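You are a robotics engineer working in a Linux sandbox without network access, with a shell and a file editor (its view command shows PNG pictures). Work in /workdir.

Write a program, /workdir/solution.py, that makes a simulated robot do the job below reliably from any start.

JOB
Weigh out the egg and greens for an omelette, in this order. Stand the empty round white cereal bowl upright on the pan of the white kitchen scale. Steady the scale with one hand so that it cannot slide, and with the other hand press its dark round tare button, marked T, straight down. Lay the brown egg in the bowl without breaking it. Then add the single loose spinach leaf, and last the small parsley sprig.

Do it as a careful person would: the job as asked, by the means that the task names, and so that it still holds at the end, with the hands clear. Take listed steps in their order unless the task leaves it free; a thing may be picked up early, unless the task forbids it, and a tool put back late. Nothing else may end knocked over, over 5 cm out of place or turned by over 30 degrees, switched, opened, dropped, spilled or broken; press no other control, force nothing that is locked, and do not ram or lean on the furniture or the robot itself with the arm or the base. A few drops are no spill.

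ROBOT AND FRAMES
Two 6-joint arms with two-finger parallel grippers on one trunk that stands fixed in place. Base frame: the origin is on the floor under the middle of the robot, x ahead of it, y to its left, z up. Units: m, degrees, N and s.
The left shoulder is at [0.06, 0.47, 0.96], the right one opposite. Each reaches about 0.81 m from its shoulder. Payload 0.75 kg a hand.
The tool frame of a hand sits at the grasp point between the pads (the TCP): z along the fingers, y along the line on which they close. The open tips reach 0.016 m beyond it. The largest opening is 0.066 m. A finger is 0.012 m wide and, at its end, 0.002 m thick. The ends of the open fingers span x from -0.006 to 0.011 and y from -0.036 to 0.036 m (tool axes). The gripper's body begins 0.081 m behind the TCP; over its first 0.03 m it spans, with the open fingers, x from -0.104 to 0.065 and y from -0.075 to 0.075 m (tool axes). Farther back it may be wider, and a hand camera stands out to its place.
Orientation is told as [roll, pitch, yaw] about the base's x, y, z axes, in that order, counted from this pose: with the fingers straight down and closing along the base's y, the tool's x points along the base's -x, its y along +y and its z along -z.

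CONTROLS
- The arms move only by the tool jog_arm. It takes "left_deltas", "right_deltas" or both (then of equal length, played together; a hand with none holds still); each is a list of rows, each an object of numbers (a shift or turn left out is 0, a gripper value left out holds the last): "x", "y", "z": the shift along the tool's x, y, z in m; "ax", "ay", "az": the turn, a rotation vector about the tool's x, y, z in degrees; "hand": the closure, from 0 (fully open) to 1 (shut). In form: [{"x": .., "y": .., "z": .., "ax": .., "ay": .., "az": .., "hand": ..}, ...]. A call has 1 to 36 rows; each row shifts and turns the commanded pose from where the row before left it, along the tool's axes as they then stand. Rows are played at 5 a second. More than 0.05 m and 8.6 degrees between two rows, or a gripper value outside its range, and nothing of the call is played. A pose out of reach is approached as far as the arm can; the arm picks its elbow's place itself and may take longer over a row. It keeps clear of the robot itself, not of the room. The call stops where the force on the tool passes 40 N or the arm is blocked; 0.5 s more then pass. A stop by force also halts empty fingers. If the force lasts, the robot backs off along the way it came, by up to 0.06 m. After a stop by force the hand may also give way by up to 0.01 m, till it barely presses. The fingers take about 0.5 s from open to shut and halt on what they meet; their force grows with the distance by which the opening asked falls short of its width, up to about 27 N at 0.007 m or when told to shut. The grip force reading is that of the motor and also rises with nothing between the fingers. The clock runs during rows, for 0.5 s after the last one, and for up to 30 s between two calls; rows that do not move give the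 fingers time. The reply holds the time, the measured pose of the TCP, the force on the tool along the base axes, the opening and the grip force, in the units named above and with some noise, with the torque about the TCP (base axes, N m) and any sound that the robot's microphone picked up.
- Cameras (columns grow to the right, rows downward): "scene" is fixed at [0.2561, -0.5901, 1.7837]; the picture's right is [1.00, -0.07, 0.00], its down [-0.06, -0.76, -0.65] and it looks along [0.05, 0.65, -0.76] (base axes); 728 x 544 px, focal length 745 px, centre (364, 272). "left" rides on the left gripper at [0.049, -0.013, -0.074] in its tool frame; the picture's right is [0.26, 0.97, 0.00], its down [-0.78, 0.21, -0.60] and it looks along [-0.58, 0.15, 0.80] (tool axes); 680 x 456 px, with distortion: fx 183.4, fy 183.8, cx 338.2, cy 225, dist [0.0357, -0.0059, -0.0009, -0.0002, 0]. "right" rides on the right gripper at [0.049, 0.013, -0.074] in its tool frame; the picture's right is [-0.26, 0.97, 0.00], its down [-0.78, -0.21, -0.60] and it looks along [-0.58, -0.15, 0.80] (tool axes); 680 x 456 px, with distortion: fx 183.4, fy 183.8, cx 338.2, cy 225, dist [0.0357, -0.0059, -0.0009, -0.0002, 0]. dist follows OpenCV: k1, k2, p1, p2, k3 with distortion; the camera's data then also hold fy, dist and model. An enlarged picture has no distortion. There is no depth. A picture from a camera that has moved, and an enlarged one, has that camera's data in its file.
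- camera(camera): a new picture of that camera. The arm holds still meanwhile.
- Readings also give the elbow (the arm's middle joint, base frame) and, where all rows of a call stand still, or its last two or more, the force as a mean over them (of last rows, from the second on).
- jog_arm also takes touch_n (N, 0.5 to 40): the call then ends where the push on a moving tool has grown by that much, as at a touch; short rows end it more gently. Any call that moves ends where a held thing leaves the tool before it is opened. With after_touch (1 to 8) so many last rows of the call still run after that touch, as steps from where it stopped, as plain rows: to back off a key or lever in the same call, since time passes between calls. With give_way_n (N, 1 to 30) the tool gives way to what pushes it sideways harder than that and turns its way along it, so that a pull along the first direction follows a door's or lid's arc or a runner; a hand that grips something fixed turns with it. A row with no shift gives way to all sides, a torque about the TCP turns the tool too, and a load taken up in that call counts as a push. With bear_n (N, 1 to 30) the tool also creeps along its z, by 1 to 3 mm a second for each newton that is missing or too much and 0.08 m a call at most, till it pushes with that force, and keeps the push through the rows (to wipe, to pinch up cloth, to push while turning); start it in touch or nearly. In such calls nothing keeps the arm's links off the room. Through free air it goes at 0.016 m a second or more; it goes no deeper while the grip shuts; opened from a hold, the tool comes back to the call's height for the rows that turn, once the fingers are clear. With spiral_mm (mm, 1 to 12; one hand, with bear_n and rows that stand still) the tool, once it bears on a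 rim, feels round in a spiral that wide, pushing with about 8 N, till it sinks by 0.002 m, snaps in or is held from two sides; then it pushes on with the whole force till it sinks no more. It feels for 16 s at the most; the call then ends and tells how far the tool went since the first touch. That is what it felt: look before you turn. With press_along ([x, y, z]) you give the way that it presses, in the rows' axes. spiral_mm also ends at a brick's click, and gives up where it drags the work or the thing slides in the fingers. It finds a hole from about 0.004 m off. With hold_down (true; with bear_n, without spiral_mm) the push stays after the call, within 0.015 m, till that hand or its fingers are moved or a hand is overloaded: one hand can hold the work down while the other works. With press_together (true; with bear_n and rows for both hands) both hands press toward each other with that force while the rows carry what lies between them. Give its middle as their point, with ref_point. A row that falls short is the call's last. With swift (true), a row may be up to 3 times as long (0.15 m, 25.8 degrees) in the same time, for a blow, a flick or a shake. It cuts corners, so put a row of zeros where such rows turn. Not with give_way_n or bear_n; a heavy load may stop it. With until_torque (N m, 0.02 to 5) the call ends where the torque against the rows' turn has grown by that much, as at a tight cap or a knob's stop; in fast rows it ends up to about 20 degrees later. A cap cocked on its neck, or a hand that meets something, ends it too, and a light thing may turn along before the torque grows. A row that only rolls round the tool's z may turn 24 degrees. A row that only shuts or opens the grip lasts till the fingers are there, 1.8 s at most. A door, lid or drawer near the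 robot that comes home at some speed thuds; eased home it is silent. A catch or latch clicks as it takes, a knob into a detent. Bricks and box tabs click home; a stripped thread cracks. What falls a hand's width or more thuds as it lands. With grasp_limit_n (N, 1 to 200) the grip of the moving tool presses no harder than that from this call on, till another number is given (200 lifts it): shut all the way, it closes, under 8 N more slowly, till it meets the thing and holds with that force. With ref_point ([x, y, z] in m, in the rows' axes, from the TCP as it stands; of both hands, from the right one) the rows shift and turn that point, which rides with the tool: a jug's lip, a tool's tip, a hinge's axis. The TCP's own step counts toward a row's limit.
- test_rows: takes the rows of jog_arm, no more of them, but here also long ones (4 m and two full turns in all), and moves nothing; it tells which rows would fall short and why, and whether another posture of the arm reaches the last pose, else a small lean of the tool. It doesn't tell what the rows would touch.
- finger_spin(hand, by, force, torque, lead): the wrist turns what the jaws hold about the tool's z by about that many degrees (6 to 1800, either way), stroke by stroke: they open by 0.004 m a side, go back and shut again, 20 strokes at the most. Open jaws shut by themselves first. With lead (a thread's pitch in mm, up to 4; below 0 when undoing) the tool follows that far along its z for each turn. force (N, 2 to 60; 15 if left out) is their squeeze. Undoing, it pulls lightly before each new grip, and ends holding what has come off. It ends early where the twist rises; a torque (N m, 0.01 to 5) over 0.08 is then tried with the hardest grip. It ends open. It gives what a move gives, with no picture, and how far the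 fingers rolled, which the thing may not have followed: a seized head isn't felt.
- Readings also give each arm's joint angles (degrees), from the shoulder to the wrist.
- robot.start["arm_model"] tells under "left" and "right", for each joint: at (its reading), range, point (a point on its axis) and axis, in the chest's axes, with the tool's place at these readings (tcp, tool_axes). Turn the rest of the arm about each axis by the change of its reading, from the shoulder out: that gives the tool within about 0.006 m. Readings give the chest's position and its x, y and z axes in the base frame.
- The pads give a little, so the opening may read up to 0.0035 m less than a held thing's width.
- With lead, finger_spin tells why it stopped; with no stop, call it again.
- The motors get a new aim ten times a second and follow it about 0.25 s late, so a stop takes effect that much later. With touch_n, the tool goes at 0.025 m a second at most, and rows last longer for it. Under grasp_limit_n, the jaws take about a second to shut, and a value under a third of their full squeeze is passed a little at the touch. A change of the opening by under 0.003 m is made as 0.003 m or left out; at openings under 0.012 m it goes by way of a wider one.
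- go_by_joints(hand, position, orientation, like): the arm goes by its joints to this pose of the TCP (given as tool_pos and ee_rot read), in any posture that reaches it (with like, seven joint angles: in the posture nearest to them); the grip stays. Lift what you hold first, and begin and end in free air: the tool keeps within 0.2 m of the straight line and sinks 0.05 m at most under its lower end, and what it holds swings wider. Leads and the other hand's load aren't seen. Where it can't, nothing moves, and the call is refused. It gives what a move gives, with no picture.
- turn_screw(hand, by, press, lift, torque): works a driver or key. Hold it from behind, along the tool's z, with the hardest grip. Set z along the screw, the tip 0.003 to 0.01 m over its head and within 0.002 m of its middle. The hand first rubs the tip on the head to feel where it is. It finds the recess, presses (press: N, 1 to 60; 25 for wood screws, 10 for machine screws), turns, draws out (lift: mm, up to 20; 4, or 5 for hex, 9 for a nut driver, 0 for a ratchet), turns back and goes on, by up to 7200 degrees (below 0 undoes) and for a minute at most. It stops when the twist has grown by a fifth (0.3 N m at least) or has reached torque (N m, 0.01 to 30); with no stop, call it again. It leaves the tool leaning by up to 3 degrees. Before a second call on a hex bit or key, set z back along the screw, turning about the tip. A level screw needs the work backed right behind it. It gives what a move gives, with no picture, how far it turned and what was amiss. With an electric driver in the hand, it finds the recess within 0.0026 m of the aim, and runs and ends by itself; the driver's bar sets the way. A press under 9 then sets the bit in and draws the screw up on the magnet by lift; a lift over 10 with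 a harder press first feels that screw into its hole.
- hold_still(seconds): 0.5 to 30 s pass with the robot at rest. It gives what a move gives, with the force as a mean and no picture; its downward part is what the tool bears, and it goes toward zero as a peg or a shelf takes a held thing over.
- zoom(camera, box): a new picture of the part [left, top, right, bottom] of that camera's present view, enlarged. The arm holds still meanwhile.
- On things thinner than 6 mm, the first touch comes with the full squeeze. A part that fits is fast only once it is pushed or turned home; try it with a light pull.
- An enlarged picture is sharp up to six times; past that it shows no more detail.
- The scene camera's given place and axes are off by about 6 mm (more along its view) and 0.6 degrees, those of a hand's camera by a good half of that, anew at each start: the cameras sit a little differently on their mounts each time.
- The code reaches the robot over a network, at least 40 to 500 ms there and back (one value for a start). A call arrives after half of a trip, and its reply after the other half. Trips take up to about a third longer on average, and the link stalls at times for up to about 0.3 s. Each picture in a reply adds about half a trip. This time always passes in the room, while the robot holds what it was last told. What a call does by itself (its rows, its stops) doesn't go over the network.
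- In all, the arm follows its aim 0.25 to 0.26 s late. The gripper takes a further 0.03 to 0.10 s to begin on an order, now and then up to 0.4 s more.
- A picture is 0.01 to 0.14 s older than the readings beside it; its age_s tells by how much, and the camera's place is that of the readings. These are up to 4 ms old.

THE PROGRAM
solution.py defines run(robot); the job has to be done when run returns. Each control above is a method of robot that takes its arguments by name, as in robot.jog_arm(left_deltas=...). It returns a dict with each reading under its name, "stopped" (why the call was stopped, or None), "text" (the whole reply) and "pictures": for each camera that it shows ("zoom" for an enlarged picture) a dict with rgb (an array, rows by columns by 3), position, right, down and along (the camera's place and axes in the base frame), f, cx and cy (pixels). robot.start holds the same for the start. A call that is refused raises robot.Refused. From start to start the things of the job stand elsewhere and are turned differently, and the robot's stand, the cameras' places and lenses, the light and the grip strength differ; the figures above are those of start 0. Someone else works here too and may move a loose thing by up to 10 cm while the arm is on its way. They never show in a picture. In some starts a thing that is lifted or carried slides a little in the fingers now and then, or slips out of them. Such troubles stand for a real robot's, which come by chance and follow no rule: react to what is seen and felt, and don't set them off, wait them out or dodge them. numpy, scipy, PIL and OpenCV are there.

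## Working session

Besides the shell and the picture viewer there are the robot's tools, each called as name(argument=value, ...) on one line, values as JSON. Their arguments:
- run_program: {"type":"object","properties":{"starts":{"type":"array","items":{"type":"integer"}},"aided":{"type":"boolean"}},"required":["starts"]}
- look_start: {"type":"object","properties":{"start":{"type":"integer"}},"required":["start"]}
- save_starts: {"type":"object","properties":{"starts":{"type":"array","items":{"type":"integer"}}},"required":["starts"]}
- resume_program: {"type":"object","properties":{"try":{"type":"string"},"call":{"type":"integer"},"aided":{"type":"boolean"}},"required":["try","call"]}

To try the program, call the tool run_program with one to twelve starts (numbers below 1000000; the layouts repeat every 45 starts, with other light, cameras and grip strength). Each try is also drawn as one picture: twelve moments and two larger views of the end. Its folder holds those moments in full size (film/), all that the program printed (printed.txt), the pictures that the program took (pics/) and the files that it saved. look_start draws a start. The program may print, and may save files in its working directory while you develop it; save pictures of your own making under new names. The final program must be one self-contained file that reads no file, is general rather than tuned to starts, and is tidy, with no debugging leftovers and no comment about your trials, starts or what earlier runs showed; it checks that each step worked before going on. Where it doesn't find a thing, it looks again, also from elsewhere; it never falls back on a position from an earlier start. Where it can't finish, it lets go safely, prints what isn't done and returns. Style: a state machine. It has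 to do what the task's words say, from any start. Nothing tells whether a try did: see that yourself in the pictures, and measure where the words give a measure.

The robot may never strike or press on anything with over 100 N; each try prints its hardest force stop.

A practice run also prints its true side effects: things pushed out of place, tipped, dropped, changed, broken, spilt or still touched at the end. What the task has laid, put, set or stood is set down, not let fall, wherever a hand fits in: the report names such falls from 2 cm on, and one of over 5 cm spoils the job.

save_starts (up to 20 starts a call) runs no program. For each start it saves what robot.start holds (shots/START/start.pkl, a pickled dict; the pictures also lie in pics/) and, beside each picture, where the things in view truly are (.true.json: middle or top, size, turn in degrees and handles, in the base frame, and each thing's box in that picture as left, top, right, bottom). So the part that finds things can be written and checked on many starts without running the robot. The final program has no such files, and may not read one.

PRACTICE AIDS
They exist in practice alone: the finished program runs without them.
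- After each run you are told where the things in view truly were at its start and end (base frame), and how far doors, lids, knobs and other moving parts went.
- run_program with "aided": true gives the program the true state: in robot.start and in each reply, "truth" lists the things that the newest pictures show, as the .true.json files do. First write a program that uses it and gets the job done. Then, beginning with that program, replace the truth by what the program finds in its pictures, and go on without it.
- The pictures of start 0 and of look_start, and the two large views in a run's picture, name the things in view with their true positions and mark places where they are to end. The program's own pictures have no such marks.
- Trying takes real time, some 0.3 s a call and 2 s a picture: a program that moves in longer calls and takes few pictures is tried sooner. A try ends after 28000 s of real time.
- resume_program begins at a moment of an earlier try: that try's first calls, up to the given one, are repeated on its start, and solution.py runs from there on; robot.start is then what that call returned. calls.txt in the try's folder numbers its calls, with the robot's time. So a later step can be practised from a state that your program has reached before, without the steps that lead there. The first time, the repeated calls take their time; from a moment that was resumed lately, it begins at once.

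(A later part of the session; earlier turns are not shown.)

```bash
cd /workdir && sed -n 700,1130p solution.py
```

```text
    toward = facing if lean_toward is None else lean_toward
    return rot_z(toward) @ rot_y(-lean) @ rot_z(facing - toward) @ FINGERS_DOWN


def rows_between(start, goal):
    """Rows for jog_arm that take the command from one pose to the other."""
    distance, angle = start.gap(goal)
    count = int(max(distance / 0.048, angle / np.radians(8.4))) + 1
    poses = [start.toward(goal, share) for share in np.linspace(0, 1, count + 1)]
    steps = [np.r_[a.local(b.point), np.degrees(turn_of(a.axes.T @ b.axes))] for a, b in zip(poses, poses[1:])]
    return [dict(zip(("x", "y", "z", "ax", "ay", "az"), map(float, step))) for step in steps]


# ---------------------------------------------------------------- an arm

class Arm:
    """Moves one arm in true coordinates: corrects its readings and takes up its joints' friction.

    Things are approached and left by the shoulder alone. At the counter's height that is a
    vertical move, and no other joint has to turn round on the way.
    """

    # How far a command must lead each joint to move it.
    DRAG = np.radians([0.15, 1.0, 0.35, 0.2, 0.25, 0.2])
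    JOINT_LOW = np.radians([-150, -85, 25, -150, 15, -168])
    JOINT_HIGH = np.radians([150, 66, 160, 150, 123, 168])
    # With a straighter elbow, the friction of shoulder and elbow together reads like a collision.
    STRETCHED = np.radians(49)

    def __init__(self, robot, side):
        self.robot, self.side, self.shoulder = robot, side, SHOULDERS[side]
        self.mount, self.clicks = None, 0
        self.forget()
        self.drag, self.lead = self.DRAG.copy(), np.zeros(6)
        self.take(robot.start)
        self.home = inverse(side, Pose(self.shoulder + [0.26, 0.0, 0.19], FINGERS_DOWN))

    def take(self, reply):
        self.read = read_pose(reply, self.side)
        self.joints = inverse(self.side, self.read)
        self.opening = reply[f"{self.side}_opening"]
        self.borne = reply[f"{self.side}_wrist_force"][2]
        self.clicks += "click" in str(reply.get("heard", ""))

    @property
    def pose(self):
        return self.pose_at(self.joints)

    def pose_at(self, joints):
        return forward(self.side, joints + self.offsets).shifted(self.shift)

    def joints_for(self, pose):
        return inverse(self.side, pose.shifted(-self.shift)) - self.offsets

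    def reaches(self, pose):
        joints = self.joints_for(pose)
        return bool(np.all((joints > self.JOINT_LOW) & (joints < self.JOINT_HIGH)))

    def outward(self, xy):
        return bearing(xy[:2] - self.shoulder[:2])

    def distance(self, xy):
        return norm(np.asarray(xy)[..., :2] - self.shoulder[:2])

    def raised(self, joints, height):
        return joints - np.eye(6)[SHOULDER] * height / self.distance(self.pose_at(joints).point)

    def over(self, pose, height):
        return self.raised(self.joints_for(pose), height)

    def folded(self, joints):
        """Joint positions that lead from these to an unstretched arm, by the shoulder and then by the elbow."""
        bend = self.STRETCHED - joints[ELBOW]
        if bend < np.radians(1):
            return [joints]
        corner = joints - bend / 2 * (np.eye(6)[SHOULDER] - np.eye(6)[PITCH])
        return [joints, np.minimum(corner, self.JOINT_HIGH), corner + bend * (np.eye(6)[ELBOW] - np.eye(6)[PITCH])]

    def viewpoint(self, target, distance, lean=0.0, swerve=0.0):
        """Joints with which the camera sees the target from the distance, as steeply as the arm can."""
        toward = self.outward(target) + swerve
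        sight = CAMERA + distance * rot_y(np.radians(-7))[:, 2]
        for lean in np.arange(lean, np.radians(62), np.radians(3)):
            axes = tool_axes(toward, lean)
            joints = self.joints_for(Pose(target - axes @ sight, axes))
            if joints[ELBOW] > self.STRETCHED and joints[PITCH] < self.JOINT_HIGH[PITCH]:
                break
        return self.folded(joints)[-1]

    # ---- moving

    def jog(self, rows, **options):
        for first in range(0, len(rows), 36):
            reply = self.robot.jog_arm(**{f"{self.side}_deltas": rows[first:first + 36]}, **options)
            self.take(reply)
            if reply["stopped"]:
                self.lead = np.zeros(6)
                raise Setback(f"the {self.side} arm was " + reply["stopped"].split(";")[0])

    def follow(self, path, opening=None):
        """Go through the joint positions, one for each row, with the command leading them as needed."""
        joints, rows, before = self.joints, [], np.clip(self.lead / self.drag, -1, 1)
        command = forward(self.side, joints + self.lead)
        for target in np.clip(path, self.JOINT_LOW, self.JOINT_HIGH):
            self.lead = np.clip(self.lead + 4 * (target - joints), -self.drag, self.drag)
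            if target[ELBOW] < self.STRETCHED:
                pair = [SHOULDER, ELBOW]
                self.lead[pair] *= np.abs(target - joints)[pair] > 1e-4
            joints, goal = target, forward(self.side, target + self.lead)
            rows += rows_between(command, goal)
            command = goal
        if opening is not None:
            rows[-min(3, len(rows)) if opening > self.opening else 0]["hand"] = closure(opening)
        self.jog(rows)
        if np.max(np.abs(joints - self.joints)) > np.radians(6):
            raise Setback(f"the {self.side} arm did not get where it was sent")
        # What a joint falls short by after it has turned round tells its drag.
        after = self.lead / self.drag
        lesson = (np.abs(after - before) > 1.9) * after * (joints - self.joints)
        self.drag = np.clip(self.drag + 0.3 * lesson, 0.5 * self.DRAG, 1.8 * self.DRAG)
        self.lead = after * self.drag

    def paced(self, corners, step):
        """Joint positions for the rows of a way through the corners that begins and ends gently."""
        poses = [self.pose_at(joints) for joints in corners]
        gaps = np.array([a.gap(b) for a, b in zip(poses, poses[1:])])
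        rows = np.r_[0.0, np.cumsum(np.max(gaps / [step, np.radians(250 * step)], 1) + 1e-9)]
        shares = np.linspace(0, 1, int(rows[-1]) + 3)[1:]
        shares += 0.4 * (shares ** 2 * (3 - 2 * shares) - shares)
        return list(np.array([np.interp(shares * rows[-1], rows, joint) for joint in np.transpose(corners)]).T)

    def glide(self, joints, step=0.015, opening=None):
        self.follow(self.paced([self.joints, joints], step), opening)

    def rise(self, height, step=0.012):
        end = self.pose.point[2] + height
        for _ in range(3):
            self.glide(self.raised(self.joints, end - self.pose.point[2]), step)
            if end - self.pose.point[2] < max(0.2 * height, 0.005):
                break

    def descend(self, pose, heights):
        """Come down toward the pose through the heights over it, as long as nothing is in the way."""
        for height in heights:
            self.glide(self.over(pose, height), 0.008)
            if self.pose.point[2] > pose.point[2] + height + 0.009:
                raise Setback("something is in the fingers' way")

    def nudge(self, height):
        """Shift the command by the shoulder alone, however far that takes it from the hand."""
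        command = self.joints + self.lead
        goal = self.raised(command, height)
        self.jog(rows_between(forward(self.side, command), forward(self.side, goal)))
        self.lead = goal - self.joints

    @property
    def push(self):
        """How far the command lies under the hand, beyond what friction takes up."""
        return (self.lead - self.drag)[SHOULDER] * self.distance(self.pose.point)

    def lower(self, end, push, stride=0.004):
        """Feel down to the height end; tell whether something holds the hand up against the push."""
        while self.push < push:
            left = self.pose.point[2] - self.push - end
            if left < 0.0005:
                return False
            self.nudge(-min(stride, left))
        return True

    def wipe(self, way, force):
        """Draw the fingertips along the way while they bear on what is under them."""
        start, end = self.joints, self.joints_for(self.pose.shifted(way))
        step = (forward(self.side, end).point - forward(self.side, start).point) @ self.read.axes / 10
        self.jog([dict(zip("xyz", map(float, step)))] * 10, bear_n=force, press_along=list(-self.read.axes[2]))
        self.lead = np.zeros(6)

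    def set_opening(self, opening):
        self.jog([{"hand": closure(opening)}, {}])

    def grip(self, force):
        self.jog([{"hand": 1.0}, {}], grasp_limit_n=force)
        self.settle()

    def settle(self):
        """Wait for the fingers to come to rest."""
        for _ in range(5):
            opening = self.opening
            self.jog([{}])
            if opening - self.opening < 0.0005:
                break

    def scrape_shut(self, force):
        """Shut fingers whose tips rest on something, easing off them until they slide and at last lift."""
        height, sliding = self.pose.point[2], False
        self.nudge(self.push + 0.25 * self.drag[SHOULDER] * self.distance(self.pose.point))
        self.jog([{"hand": 1.0}], grasp_limit_n=force)
        for _ in range(30):
            opening = self.opening
            if sliding:
                self.jog([{}])
            elif self.pose.point[2] < height + 0.0005:
                self.nudge(0.002)
            else:
                break
            sliding = opening - self.opening > 0.0005

    # ---- seeing

    def raw_view(self, points):
        """A picture by the hand's camera, enlarged to the points if they are in view."""
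        lens, first = View(self.robot.start["pictures"][self.side]), read_pose(self.robot.start, self.side)
        lens.position = self.read.carry(first.local(lens.position))
        lens.axes = lens.axes @ first.axes @ self.read.axes.T
        box = self.corrected(lens).box(points)
        if box is None:
            return View(self.robot.camera(camera=self.side)["pictures"][self.side])
        return View(self.robot.zoom(camera=self.side, box=box)["pictures"]["zoom"])

    def corrected(self, view):
        pose = self.pose
        view.position = pose.carry(self.read.local(view.position) + (0.0 if self.mount is None else self.mount))
        view.axes = view.axes @ self.read.axes @ pose.axes.T
        return view

    def look(self, xy, reach, z=SCALE_TOP):
        view = self.corrected(self.raw_view(at(xy[:2] + reach * heading(degrees(0, 330, 30)), z)))
        return view

    # ---- calibration

    def forget(self):
        self.offsets, self.shift, self.sightings = np.zeros(6), np.zeros(3), []

    def measure_mount(self):
        """Find where the camera sits from how it sees the open fingertips."""
        around_tips = self.pose.carry([[x, y, TIP] for x in (-0.02, 0.03) for y in (-0.06, 0.06)])
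        self.mount = find_mount(self.raw_view(around_tips), self.read.point, self.read.axes, self.opening)
        if self.mount is not None:
            self.forget()

    def calibrate(self, scale, bowl):
        """Learn the joints' offsets from one more look at the scale."""
        view = self.look(scale.xy, 0.16 if self.sightings else 0.19)
        seen, covariance, score = sight_scale(view, scale, bowl)
        if score < 0.5:
            return
        pose = self.pose
        floor = np.diag([0.001] * 3 + [np.radians(0.25)] * 3) ** 2
        sightings = self.sightings + [(self.joints, pose.local(seen[:3]), pose.axes.T @ turn(seen[3:]),
                                       at(scale.xy, SCALE_TOP), np.linalg.inv(np.linalg.cholesky(covariance + floor)))]
        working = inverse(self.side, Pose(self.shoulder + [0.45, 0.0, 0.0], FINGERS_DOWN))

        def residuals(values):
            offsets, shift = values[:6], at(values[6:], 0.0)
            # However far the joints are off, the fingertips mostly are so by millimetres only.
            drift = forward(self.side, working + offsets).point - forward(self.side, working).point
            misses = [offsets / np.radians(4), shift[:2] / 0.012, drift / 0.012]
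            for joints, point, axes, middle, weight in sightings:
                hand = forward(self.side, joints + offsets).shifted(shift)
                misses.append(weight @ np.r_[hand.carry(point) - middle, turn_of(hand.axes @ axes)])
            return np.concatenate(misses)

        result = least_squares(residuals, np.r_[self.offsets, self.shift[:2]], x_scale=0.01)
        if 2 * result.cost < 30 + 15 * len(sightings):
            self.offsets, self.shift, self.sightings = result.x[:6], at(result.x[6:], 0.0), sightings


# ---------------------------------------------------------------- room for the hand

# Rail, motor, camera and wrist of the gripper, in tool axes.
GRIPPER_BOXES = (((-0.030, -0.075, -0.101), (0.030, 0.075, -0.073)),
                 ((-0.115, -0.027, -0.134), (-0.050, 0.027, -0.083)),
                 ((0.038, -0.030, -0.094), (0.065, 0.030, -0.069)),
                 ((-0.030, -0.030, -0.230), (0.030, 0.030, -0.110)))
ROOMY = 0.012
RELAY_COST = 6.0
WORST_COST = 40.0


def box_surface(low, high, spacing):
    ticks = [np.linspace(a, b, int(np.ceil((b - a) / spacing)) + 1) for a, b in zip(low, high)]
    points = np.stack(np.meshgrid(*ticks), -1).reshape(-1, len(low))
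    return points[np.any((points == low) | (points == high), 1)]


@lru_cache(maxsize=None)
def gripper_surface(opening_mm, spacing=0.007):
    """Points on the gripper, in tool axes."""
    parts = [box_surface(low, high, 1.3 * spacing) for low, high in GRIPPER_BOXES]
    for back in np.arange(0.0, 0.086, 0.7 * spacing):
        middle = np.interp(back, [0.0, 0.06], [TIP_MIDDLE, 0.0])
        half = np.interp(back, [0.0, 0.03, 0.06], [TIP_HALF_WIDTH, 0.016, 0.028])
        thick = np.interp(back, [0.0, 0.02, 0.046, 0.06], [0.003, 0.011, 0.022, 0.026])
        section = box_surface((middle - half, 0.0), (middle + half, thick), spacing) + [0.0, opening_mm / 2000]
        parts += [at(section * [1, side], TIP - back) for side in (-1, 1)]
    return np.vstack(parts)


@lru_cache(maxsize=None)
def wall_distances():
    """Distance from the bowl's wall for each millimetre of radius and height."""
    wall = np.vstack([np.linspace(a, b, 12) for a, b in zip(BOWL_WALL, BOWL_WALL[1:])])
    grid = np.stack(np.meshgrid(*[np.arange(140) * 0.001] * 2, indexing="ij"), -1)
    return norm(grid[:, :, None] - wall).min(-1) - WALL_HALF


def bowl_balls(foot):
    spokes = heading(degrees(0, 345, 15))
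    return np.vstack([np.c_[foot + at(radius * spokes, z), np.full(len(spokes), 0.005)] for radius, z in BOWL_WALL[1:]])


def arm_balls(arm, pose, opening=0.0):
    """Balls that cover an arm's gripper and forearm at the pose, with room to spare."""
    elbow, wrist, _ = arm_points(arm.side, arm.joints_for(pose))
    hand = pose.carry(gripper_surface(round(1000 * opening), 0.022))
    return np.vstack([np.c_[hand, np.full(len(hand), 0.02)], np.c_[np.linspace(wrist, elbow, 8), np.full(8, 0.06)]])


def in_hand(pose, balls):
    return np.c_[pose.local(balls[:, :3]), balls[:, 3]]


def lowest_tip(axes):
    """The point of the shut fingertips, in tool axes, that first meets a level surface."""
    corners = np.array([[TIP_MIDDLE + x * TIP_HALF_WIDTH, y * 0.002, TIP] for x, y in product((-1, 1), repeat=2)])
    heights = corners @ axes[2]
    return np.average(corners, 0, np.exp((heights.min() - heights) / 0.0007))


@dataclass
class Room:
    """What stands on the counter.

    The fingertips may touch whatever is no higher than floor. The bowl counts as larger by berth.
    """
    scale: Scale
    bowl: np.ndarray
    balls: np.ndarray
    floor: float = COUNTER
    berth: float = 0.0

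    def also(self, balls):
        return replace(self, balls=np.vstack([self.balls, balls]))

    def distance(self, points, tips=False):
        beyond = np.concatenate([np.abs(self.scale.local(points)) - SCALE_HALF, points[..., 2:] - SCALE_TOP], -1)
        scale = norm(np.maximum(beyond, 0)) + np.minimum(beyond.max(-1), 0)
        distance = np.minimum(points[..., 2] - COUNTER + tips, scale + tips * (self.floor >= SCALE_TOP))
        if self.bowl is not None:
            offset = points - self.bowl
            radius, height = np.clip(np.rint([1000 * norm(offset[..., :2]), 1000 * offset[..., 2]]), 0, 139).astype(int)
            distance = np.minimum(distance, wall_distances()[radius, height] - self.berth)
        if len(self.balls):
            flat = points.reshape(-1, 3)
            gaps = (cdist(flat, self.balls[:, :3]) - self.balls[:, 3]).min(1)
            distance = np.minimum(distance, gaps.reshape(distance.shape))
        return distance

    def gap(self, balls, tips=False):
        return np.min(self.distance(balls[..., :3], tips) - balls[..., 3], -1)

    def clearance(self, pose, opening, touching=True):
        local = gripper_surface(round(1000 * opening), 0.007 if touching else 0.012)
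        points = pose.carry(local)
        top = max(SCALE_TOP + BOWL_HEIGHT, np.max(self.balls[:, 2] + self.balls[:, 3], initial=0.0))
        near = points[:, 2] < top + 0.04
        return np.min(self.distance(points[near], touching & (local[near, 2] > TIP - 0.025)), initial=0.04)

    def crowding(self, pose, opening):
        """The cost of coming down to the pose so near to other things."""
        least = ROOMY
        for height in (0.0, 0.02, 0.045, 0.07):
            least = min(least, self.clearance(pose.shifted(height * UP), opening))
            if least < 0.001:
                return np.inf
        return ((ROOMY - least) / 0.005) ** 2


# ---------------------------------------------------------------- choosing poses

@dataclass
class Choice:
    """A pose for an arm, the opening with which it goes there, and what speaks against it."""
    cost: float
    arm: Arm = None
    pose: Pose = None
    opening: float = 0.0
    detail: object = None

    def __bool__(self):
        return bool(self.cost < WORST_COST)


def cheapest(choices):
    return min(choices, key=lambda choice: choice.cost, default=Choice(np.inf))


def strain(arm, points, axes, laden=False):
    """The cost of stretching the arm to the poses."""
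    stretch = norm(points - HAND * axes[..., 2] - arm.shoulder - arm.shift)
    easy, unit, most = (0.555, 0.011, 0.587) if laden else (0.56, 0.02, 0.605)
    return np.where(stretch < most, (np.maximum(stretch - easy, 0) / unit) ** 2.5, np.inf)


def choose(arm, room, points, axes, costs, openings, further=None, laden=False):
    """The cheapest pose that the arm reaches with room for its hand; its detail is its index."""
    costs = costs + strain(arm, points, axes, laden)
    openings = np.broadcast_to(openings, costs.shape)
    best = Choice(WORST_COST)
    for k in np.argsort(costs):
        if costs[k] >= best.cost - 0.05:
            break
        pose = Pose(points[k], axes[k])
        if not arm.reaches(pose):
            continue
        cost = costs[k] + room.crowding(pose, openings[k])
        if further and cost < best.cost:
            cost += further(k, pose)
        if cost < best.cost:
            best = Choice(cost, arm, pose, float(openings[k]), k)
    return best


def stances(outward, spins, leans, swerves=(0.0,)):
    """Tool axes that lean about the bearing outward and are spun about the fingers; and their three angles."""
    angles = [(spin, lean, swerve) for spin, lean, swerve in product(spins, leans, swerves) if lean or not swerve]
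    axes = [tool_axes(outward + swerve + spin, lean, outward + swerve) for spin, lean, swerve in angles]
    return np.array(axes), *np.transpose(angles)


def plan_touch(arm, room, points, costs, lean_scale, grain, further=None):
```

```bash
cd /workdir && sed -n 1130,1560p solution.py
```

```text
def plan_touch(arm, room, points, costs, lean_scale, grain, further=None):
    """A pose in which the shut fingertips come down on one of the points; its detail is that one's index."""
    axes, spins, leans, swerves = stances(arm.outward(points[0]), degrees(-120, 120, 30 * grain),
                                          degrees(0, 56, 4 * grain), degrees(-60, 60, 15 * grain))
    tips = np.array([a @ lowest_tip(a) for a in axes])
    costs = np.add.outer(costs, (leans / lean_scale) ** 2 + 0.15 * spins ** 2 + 0.3 * swerves ** 2)
    best = choose(arm, replace(room, floor=SCALE_TOP, berth=0.004), (points[:, None] - tips).reshape(-1, 3),
                  np.tile(axes, (len(points), 1, 1)), costs.ravel(), 0.0, further)
    return replace(best, detail=best.detail // len(axes)) if best else best


# Places on the scale's casing, off its pan, for the steadying hand; and what speaks against each.
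STEADY_PLACES = np.array([[0.090, -0.064], [0.077, -0.068], [-0.105, 0.052], [-0.105, -0.052], [-0.105, 0.0]])
STEADY_COSTS = np.array([0.0, 0.3, 3.0, 3.0, 3.5])


def plan_press(arm, room):
    return plan_touch(arm, room, at(room.scale.place(BUTTON), BUTTON_TOP)[None], np.zeros(1), np.radians(16), 1)


def plan_tare(arms, room, steady_costs):
    """The pressing arm's pose, with the steadying arm's as its detail."""
    places = at(room.scale.place(STEADY_PLACES), SCALE_TOP)
    plans = []
    for presser, holder in (arms, arms[::-1]):
        press = plan_press(presser, room)
        if press.cost < cheapest(plans).cost and press:
            beside = room.also(arm_balls(presser, press.pose))
            steady = plan_touch(holder, beside, places, steady_costs, np.radians(35), 2)
            plans.append(replace(press, cost=press.cost + steady.cost, detail=steady))
    return cheapest(plans)


def best_hold(food, seen):
    """The place on the food at which the fingers hold it best."""
    if food is SPINACH:
        # A little toward the stalk.
        spread = (seen.outline - seen.xy) @ heading(seen.angle)
        return seen.xy + np.clip(spread.min() + spread.max(), -0.0045, 0.0045) * heading(seen.angle)
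    # The parsley's first ball lies in its thickest tuft.
    return seen.balls[0, :2] if food is PARSLEY else seen.xy


def plan_food_grasp(arm, room, food, seen, bias=0.0):
    """A grasp across the food; its detail is the width that the fingers should find."""
    options, middle = [], best_hold(food, seen)
    offsets = seen.outline - middle
    tilts = [tilt for tilt in degrees(-24, 24, 8) if food.tilt_cost * tilt ** 2 < 5]
    for swing, place in product(degrees(-90, 80, 10), food.grips):
        angle = seen.angle + food.skew + swing
        along, across = heading(angle), heading(angle + np.pi / 2)
        strip = offsets[np.abs(offsets @ along - place) < 0.009] @ across
        cost = food.turn_cost * swing ** 2 + min((place / 0.005) ** 2, 7.0)
        if len(strip) < 20 or np.ptp(strip) > 0.058 or cost > 12:
            continue
        width = np.ptp(strip)
        grip = at(middle + place * along + (strip.min() + strip.max()) / 2 * across, seen.floor + food.middle)
        cost += (max(width - 0.043, 0) / 0.008) ** 2 + (max(0.026 - width, 0) / 0.005) ** 2
        for facing in (angle, angle + np.pi):
            spin = wrap(facing - arm.outward(seen.xy))
            for lean, tilt in product(degrees(-45, 45, 7.5), tilts):
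                axes = rot_z(facing) @ rot_x(tilt + bias) @ rot_y(-lean) @ FINGERS_DOWN
                if food is SPINACH:
                    # Only the lowest part of the fingertips gets hold of the leaf's edge.
                    point = at(grip, seen.floor) - axes @ lowest_tip(axes) - 0.006 * at(axes[:, 2], 0.0)
                else:
                    point = grip - axes @ [TIP_MIDDLE, 0.0, TIP - food.bite]
                opening = min(width + 0.022, FULL_OPENING)
                tip_drop = axes[2] @ [TIP_MIDDLE, 0.0, TIP] - np.abs(axes[2, :2]) @ [TIP_HALF_WIDTH, opening / 2]
                point[2] = max(point[2], seen.floor + 0.001 - tip_drop)
                leaning = min(food.lean_cost * lean ** 2, 12 + 4 * lean ** 2)
                awkward = leaning + food.tilt_cost * tilt ** 2 + 0.05 * spin ** 4
                options.append((point, axes, cost + awkward, opening, width))
    if not options:
        return Choice(np.inf)
    points, axes, costs, openings, widths = map(np.array, zip(*options))
    best = choose(arm, replace(room, floor=seen.floor), points, axes, costs, openings)
    return replace(best, detail=widths[best.detail]) if best else best


RIM_GRIP = np.array([0.0693, 0.053])
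RIM_LEAN = np.radians(16)
RIM_SAG = np.radians(6)
RIM_OPENING = 0.042


def rim_pose(arm, foot, inward, lean):
    """Fingers astride the bowl's wall, at the place from which its middle lies toward the bearing inward."""
    sideways = -np.pi / 2 if arm.side == "left" else np.pi / 2
    axes = tool_axes(inward + sideways, lean, inward)
    return Pose(foot + at(-RIM_GRIP[0] * heading(inward), RIM_GRIP[1]) - TIP_MIDDLE * axes[:, 0], axes)


def plan_rim(arm, room, feet, costs, lean, further=None):
    """A hold on the rim of the bowl standing at one of the feet; its detail is that foot."""
    swerves = degrees(-60, 60, 15)
    poses = [rim_pose(arm, foot, arm.outward(foot) + swerve, lean) for foot in feet for swerve in swerves]
    best = choose(arm, replace(room, bowl=None), np.array([pose.point for pose in poses]),
                  np.array([pose.axes for pose in poses]), np.add.outer(costs, swerves ** 2).ravel(), RIM_OPENING,
                  further and (lambda k, _: further(k // len(swerves))), laden=True)
    return replace(best, detail=feet[best.detail // len(swerves)]) if best else best


def plan_release(arm, room, food, load, opening):
    """Where in the bowl to let go of the food, whose balls load gives in tool axes: as low as it goes."""
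    outward = arm.outward(room.bowl)
    axes, spins, leans, _ = stances(outward, degrees(-150, 150, 30), degrees(0, 54, 6))
    offsets = (rings(0.006, 0.011, 0.016) if food is EGG else rings(0.010, 0.020, 0.030)) @ rot_z(outward)[:2, :2].T
    middle = np.average(load[:, :3], 0, load[:, 3] ** 2)
    middles = np.repeat(room.bowl + at(offsets, BOWL_HEIGHT + 0.05), len(axes), 0)
    axes = np.tile(axes, (len(offsets), 1, 1))
    costs = np.tile(2 * leans ** 2 + 0.1 * spins ** 2, len(offsets))
    near = np.isfinite(strain(arm, at(middles, room.bowl[2] + 0.02) - axes @ middle, axes))
    middles, axes, costs = middles[near], axes[near], costs[near]
    if not len(costs):
        return Choice(np.inf)
    spread = np.einsum("nij,bj->nbi", axes, load[:, :3] - middle)
    inside = replace(room, balls=room.balls[norm(room.balls[:, :2] - room.bowl[:2]) < RIM_RADIUS])
    for _ in range(10):
        middles[:, 2] -= np.maximum((inside.distance(middles[:, None] + spread) - load[:, 3]).min(1), 0)
    if food is EGG:
        # At the far side of the bowl's floor, where it leaves room for the greens.
        costs = costs + np.minimum((norm(middles[:, :2] - room.bowl[:2] - 0.016 * heading(outward)) / 0.009) ** 2, 3.0)
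    # No part of it should come near enough to the rim to catch on it.
    widest = np.max(norm((middles[:, None] + spread - room.bowl)[..., :2]) + load[:, 3], 1)
    costs = costs + (np.maximum(widest - 0.055, 0) / 0.005) ** 2
    lifts = np.array([0.0, 0.003, 0.007] if food is EGG else [0.0, 0.005, 0.010, 0.016])
    middles = (middles + lifts[:, None, None] * UP).reshape(-1, 3)
    axes, costs = np.tile(axes, (len(lifts), 1, 1)), np.add.outer(300 * lifts, costs).ravel()
    height = np.maximum(middles[:, 2] - room.bowl[2] - BOWL_FLOOR - food.middle, 0)
    costs += (height / (0.005 if food is EGG else 0.011)) ** 2
    return choose(arm, room, middles - axes @ middle, axes, costs, opening)


def reach_cost(arm, bowl):
    """Roughly what it costs the arm to lay something in the bowl; far out, its leaning hand meets the rim."""
    distance = arm.distance(bowl)
    return (max(distance - 0.565, 0) / 0.03) ** 2 + (max(distance - 0.622, 0) / 0.008) ** 2


def plan_bowl_on_pan(arm, arms, room, foods):
    """The bowl on the pan, as near its middle as reaching it, the button and its inside allows."""
    offsets = rings(0.011, 0.022, 0.033, count=12)
    feet = at(room.scale.place(PAN) + offsets, SCALE_TOP)
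    costs = (norm(offsets) / 0.012) ** 2 + 12 * (norm(offsets) > 0.025)
    for k, foot in enumerate(feet):
        handed_on = RELAY_COST + min(reach_cost(other, foot) for other in arms)
        for seen in foods:
            direct = min(reach_cost(other, foot) + (max(other.distance(seen.xy) - 0.57, 0) / 0.04) ** 2
                         for other in arms)
            costs[k] += 0.6 * min(direct, handed_on)

    @lru_cache(maxsize=None)
    def pressing(k):
        return min(min(plan_press(other, replace(room, bowl=feet[k])).cost for other in arms), 20)

    return plan_rim(arm, room, feet, costs - costs.min(), RIM_LEAN + RIM_SAG, pressing)


def taring_cost(arms, room, foods):
    """What it will cost to tare the scale once the bowl stands on it."""
    bowl = cheapest(plan_bowl_on_pan(arm, arms, room, foods) for arm in arms)
    tare = bowl and plan_tare(arms, replace(room, bowl=bowl.detail), STEADY_COSTS)
    return min(tare.cost, WORST_COST)


def spots_within(hull, margin):
    grid = np.stack(np.meshgrid(np.arange(*WORK_AREA[:, 0], 0.015), np.arange(-0.25, 0.25, 0.015)), -1).reshape(-1, 2)
    return grid[np.all(grid @ hull.equations[:, :2].T + hull.equations[:, 2] < -margin, 1)]


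def plan_bowl_relay(giver, taker, room, hull):
    """A place on the counter or the scale from which the other arm can take the bowl on."""
    spots = spots_within(hull, FOOT_RADIUS)
    on_scale = np.all(np.abs(room.scale.local(spots) - PAN) < PAN_HALF - FOOT_RADIUS + 0.006, 1)
    feet, costs = [], []
    for foot in at(spots, np.where(on_scale, SCALE_TOP, COUNTER))[taker.distance(spots) < 0.69]:
        gap = replace(room, bowl=None, floor=foot[2]).gap(bowl_balls(foot), True)
        if gap > 0.004:
            feet.append(foot)
            costs.append((max(0.02 - gap, 0) / 0.008) ** 2)
    if not feet:
        return Choice(np.inf)

    @lru_cache(maxsize=None)
    def taking(k):
        # The bowl may come to stand a little farther off than planned.
        foot = feet[k] + at(0.008 * heading(taker.outward(feet[k])), 0.0)
        return plan_rim(taker, room, foot[None], np.zeros(1), RIM_LEAN).cost

    return plan_rim(giver, room, np.array(feet), np.array(costs), RIM_LEAN + RIM_SAG, taking)


def plan_food_relay(grasp, taker, room, food, seen, hull):
    """A place on the counter from which the other arm can take the food on; its detail is the food lying there."""
    options = []
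    for xy, angle in product(spots_within(hull, 0.022), degrees(-150, 180, 30)):
        far = max(taker.distance(xy) - 0.55, 0)
        if far < 0.13 and grasp.arm.distance(xy) < 0.7:
            askew = np.sin(seen.angle + angle - taker.outward(xy)) ** 2
            cost = food.lean_cost * (far / 0.15) ** 2 + 15 * far * askew * food.turn_cost + 0.1 * angle ** 2
            point = at(xy, COUNTER) + rot_z(angle) @ (grasp.pose.point - at(seen.xy, seen.floor))
            options.append((point, rot_z(angle) @ grasp.pose.axes, cost, np.r_[xy, angle]))
    if not options:
        return Choice(np.inf)
    points, axes, costs, places = map(np.array, zip(*options))

    def laid(k):
        return seen.moved(places[k, :2], places[k, 2], COUNTER)

    def hemmed_in(k, _):
        gap = room.gap(laid(k).balls, True)
        return (max(0.03 - gap, 0) / 0.012) ** 2 if gap > 0.005 else np.inf

    best = choose(grasp.arm, room, points, axes, costs, grasp.opening, hemmed_in)
    if not best:
        return best
    taken = plan_food_grasp(taker, room, food, laid(best.detail))
    return replace(best, cost=0.5 * best.cost + taken.cost, detail=laid(best.detail))


def plan_drag(arm, room, food, seen, hull):
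    """A touch on the food by which it is drawn into the open; its detail is the fingertips' way."""
    def hemmed_in(end):
        gap = room.gap(seen.moved(end, 0.0, COUNTER).balls, True)
        return (max(0.045 - gap, 0) / 0.012) ** 2 + (norm(end - seen.xy) / 0.05) ** 2

    way = at(min(spots_within(hull, 0.022), key=hemmed_in) - seen.xy, 0.0)
    # Behind its middle the fingertips find a hold whichever side is up.
    offsets = rings(0.006)
    places = seen.xy + offsets + 0.011 * heading(bearing(-way))
    room = replace(room, floor=seen.floor)

    def drawing(_, pose):
        poses = [pose.shifted(shift) for shift in (way / 3, 2 * way / 3, at(way, COUNTER - seen.floor))]
        return max(strain(arm, pose.point, pose.axes) + room.crowding(pose, 0.0) for pose in poses)

    touch = plan_touch(arm, room, at(places, seen.floor + food.middle + food.half_height),
                       (norm(offsets) / 0.005) ** 2, np.radians(25), 2, drawing)
    return replace(touch, detail=way)


# ---------------------------------------------------------------- bringing the button within reach

# How far the scale may be shifted and turned from where it stood.
SCALE_LEEWAY = np.array([0.043, np.radians(25)])
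# How far from the scale's middle the counter's friction acts on it.
SCALE_FOOTING = 0.094


def displacement(before, after):
    return np.r_[after.xy - before.xy, wrap(after.angle - before.angle)]


def leeway_used(shoved):
    return np.max([norm(shoved[:2]), abs(shoved[2])] / SCALE_LEEWAY)


def plan_shove(arms, room, foods, shoved):
    """The push on the scale's side after which it is easiest to tare; its detail is the fingertips' way."""
    things = room.balls if room.bowl is None else np.vstack([room.balls, bowl_balls(room.bowl)])
    plans = []
    for place, outward in zip(*box_edges(np.zeros(2), SCALE_HALF, 0.028, 0.055)):
        curl, scale = (place[1] * outward[0] - place[0] * outward[1]) / SCALE_FOOTING ** 2, room.scale
        while leeway_used(shoved + displacement(room.scale, scale)) < 1:
            scale = Scale(scale.place(-0.001 * outward), scale.angle + 0.001 * curl)
        if scale is room.scale or np.any(np.all(np.abs(scale.local(things)) < SCALE_HALF + 0.015, 1)):
            continue
        after = replace(room, scale=scale)
        start = at(room.scale.place(place + 0.016 * outward), COUNTER + 0.005)
        way = at(scale.place(place), start[2]) - start

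        def ending(arm, _, pose):
            pose = pose.shifted(way)
            return strain(arm, pose.point, pose.axes) + replace(after, floor=SCALE_TOP).crowding(pose, 0.0)

        push = cheapest(plan_touch(arm, room, start[None], np.zeros(1), np.radians(35), 2, partial(ending, arm))
                        for arm in arms)
        if push:
            plans.append(replace(push, cost=0.3 * push.cost + taring_cost(arms, after, foods), detail=way))
    return cheapest(plans)


# ---------------------------------------------------------------- ways through the air

def travel(arm, end, room, load=None, opening=None, step=0.028):
    """Take the arm to the joint position end, rising over whatever is in the way of its hand or its load."""
    leaving, arriving = arm.folded(arm.joints), arm.folded(end)[::-1]
    if norm(end - arm.joints) < np.radians(6):
        leaving, arriving = [arm.joints], [end]
    way = np.linspace(leaving[-1], arriving[0], 17)
    heights = np.array([arm.pose_at(joints).point[2] for joints in way])
    lifts = np.maximum(np.linspace(heights[0], heights[-1], len(way)) - heights, 0)
    width = max(arm.opening, opening or 0.0)

    def free(joints):
        pose = arm.pose_at(joints)
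        return (room.clearance(pose, width, False) > 0.024
                and (load is None or room.gap(np.c_[pose.carry(load[:, :3]), load[:, 3]]) > 0.028))

    for k, joints in enumerate(way):
        while lifts[k] < 0.16 and not free(arm.raised(joints, lifts[k])):
            lifts[k] += 0.01
    lifts = ndimage.uniform_filter1d(ndimage.maximum_filter1d(lifts, 5), 3)
    middle = [way[0]] + [arm.raised(joints, lift) for joints, lift in zip(way, lifts)] + [way[-1]]
    legs = list(zip(leaving, leaving[1:])) + [middle] + list(zip(arriving, arriving[1:]))
    arm.follow([joints for leg in legs for joints in arm.paced(leg, step)], opening)


# ---------------------------------------------------------------- the job

class State(Enum):
    SURVEY = auto()
    CALIBRATE = auto()
    NEXT = auto()
    SHOVE = auto()
    LOOK = auto()
    PICK = auto()
    DRAG = auto()
    PLACE = auto()
    TARE = auto()
    RECOVER = auto()
    LEAVE = auto()
    END = auto()


READY, BOWL, TARE = "ready", "bowl", "tare"
STEPS = {READY: "getting the scale within reach", BOWL: "standing the bowl on the scale", TARE: "taring the scale",
         EGG: f"laying the {EGG.name} in the bowl", SPINACH: f"adding the {SPINACH.name}",
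         PARSLEY: f"adding the {PARSLEY.name}"}
HOVER = 0.075
MOST_TRIES = 12
BEARABLE_TARE_COST = 21.0
BEARABLE_LEAF_COST = 5.0
CRAMPED_GAP = 0.03
ZERO_TEXT_LENGTH = 0.033
# How far a hand's command goes on past what it touches: the soft joints make about 1 N of each millimetre.
LIGHT_PUSH = 0.004
TOUCH_PUSH = 0.009
FIRM_PUSH = 0.012
HARDEST_PUSH = 0.022
LIGHT_FORCE = 2.0
STEADY_FORCE = 14.0


@dataclass
class Hold:
    grasp: Choice       # its detail is the opening at which the fingers came to rest
    load: np.ndarray    # the held thing as balls in tool axes

    def middle(self, pose):
        return pose.carry(np.average(self.load[:, :3], 0, self.load[:, 3] ** 2))


class Job:
    def __init__(self, robot):
        self.robot = robot
        self.first_view = View(robot.start["pictures"]["scene"])
        self.arms = Arm(robot, "left"), Arm(robot, "right")
        self.scale = self.bowl = self.hull = None
        self.shoved = np.zeros(3)
        self.foods = {}
        self.done, self.step = set(), READY
        self.tries = dict.fromkeys(STEPS, 0)
        self.active = self.hold = self.missed = None
        self.steady_costs = STEADY_COSTS.copy()

    def run(self):
        handlers = {State.SURVEY: self.survey, State.CALIBRATE: self.calibrate, State.NEXT: self.next_step,
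                    State.SHOVE: self.shove, State.LOOK: self.look, State.PICK: self.pick, State.DRAG: self.drag,
                    State.PLACE: self.place, State.TARE: self.tare, State.RECOVER: self.recover,
                    State.LEAVE: self.leave}
        state = State.SURVEY
        while state is not State.END:
            try:
                state = handlers[state]()
            except (Setback, self.robot.Refused) as setback:
                print(f"While {STEPS[self.step]}: {setback}.")
                self.tries[self.step] += 1
                state = State.RECOVER if self.tries[self.step] < MOST_TRIES else State.LEAVE
        missing = [text for step, text in STEPS.items() if step not in self.done]
        print("Not done: " + "; ".join(missing) + "." if missing else "All done.")

    # ---- what is known

    def other(self, arm):
        return self.arms[arm is self.arms[0]]

    def calibrated(self):
        return all(len(arm.sightings) >= 2 for arm in self.arms)

    def room(self, without=None):
        balls = [seen.balls for food, seen in self.foods.items() if food is not without]
        if TARE in self.done:
            # The button must not be pressed again.
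            balls.append(np.r_[self.scale.place(BUTTON), SCALE_TOP, BUTTON_RADIUS + 0.003])
        return Room(self.scale, None if without == BOWL else self.bowl, np.vstack(balls + [np.zeros((0, 4))]))

    def floor_at(self, xy):
        return SCALE_TOP if np.all(np.abs(self.scale.local(xy)) < SCALE_HALF) else COUNTER

    def floor_in_bowl(self, food):
        return self.bowl[2] + BOWL_FLOOR + food.heaped

    def bowl_on_pan(self):
        return self.bowl is not None and norm(self.scale.local(self.bowl) - PAN) < 0.038

    def in_bowl(self, food):
        return food in self.foods and self.foods[food].floor not in (COUNTER, SCALE_TOP)

    def spot_scale(self, view, area, slack=0.006):
        """Tell whether the view shows the scale; note its place if that differs by more than the view may err."""
        found = find_scale(view, area, self.bowl, self.scale)
        fixed = norm(view.position - self.first_view.position) < 0.01
        least, error = (0.5, slack) if fixed else (0.4, slack + 0.016)
        if not found or found[1] < least:
            return False
        if self.scale is None or norm(found[0].place(BUTTON) - self.scale.place(BUTTON)) > error:
            self.scale = found[0]
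        return True

    def spot_bowl(self, view, area, least=0.35):
        """Note the bowl's place if the view shows it; tell whether it does."""
        finds = [(find_bowl(view, area, floor), floor) for floor in (COUNTER, SCALE_TOP)]
        finds = [(found[1], at(found[0], floor)) for found, floor in finds
                 if found and self.floor_at(found[0]) == floor]
        strength, foot = max(finds, key=lambda find: find[0], default=(0.0, None))
        if strength > least:
            self.bowl = foot
        return strength > least
```

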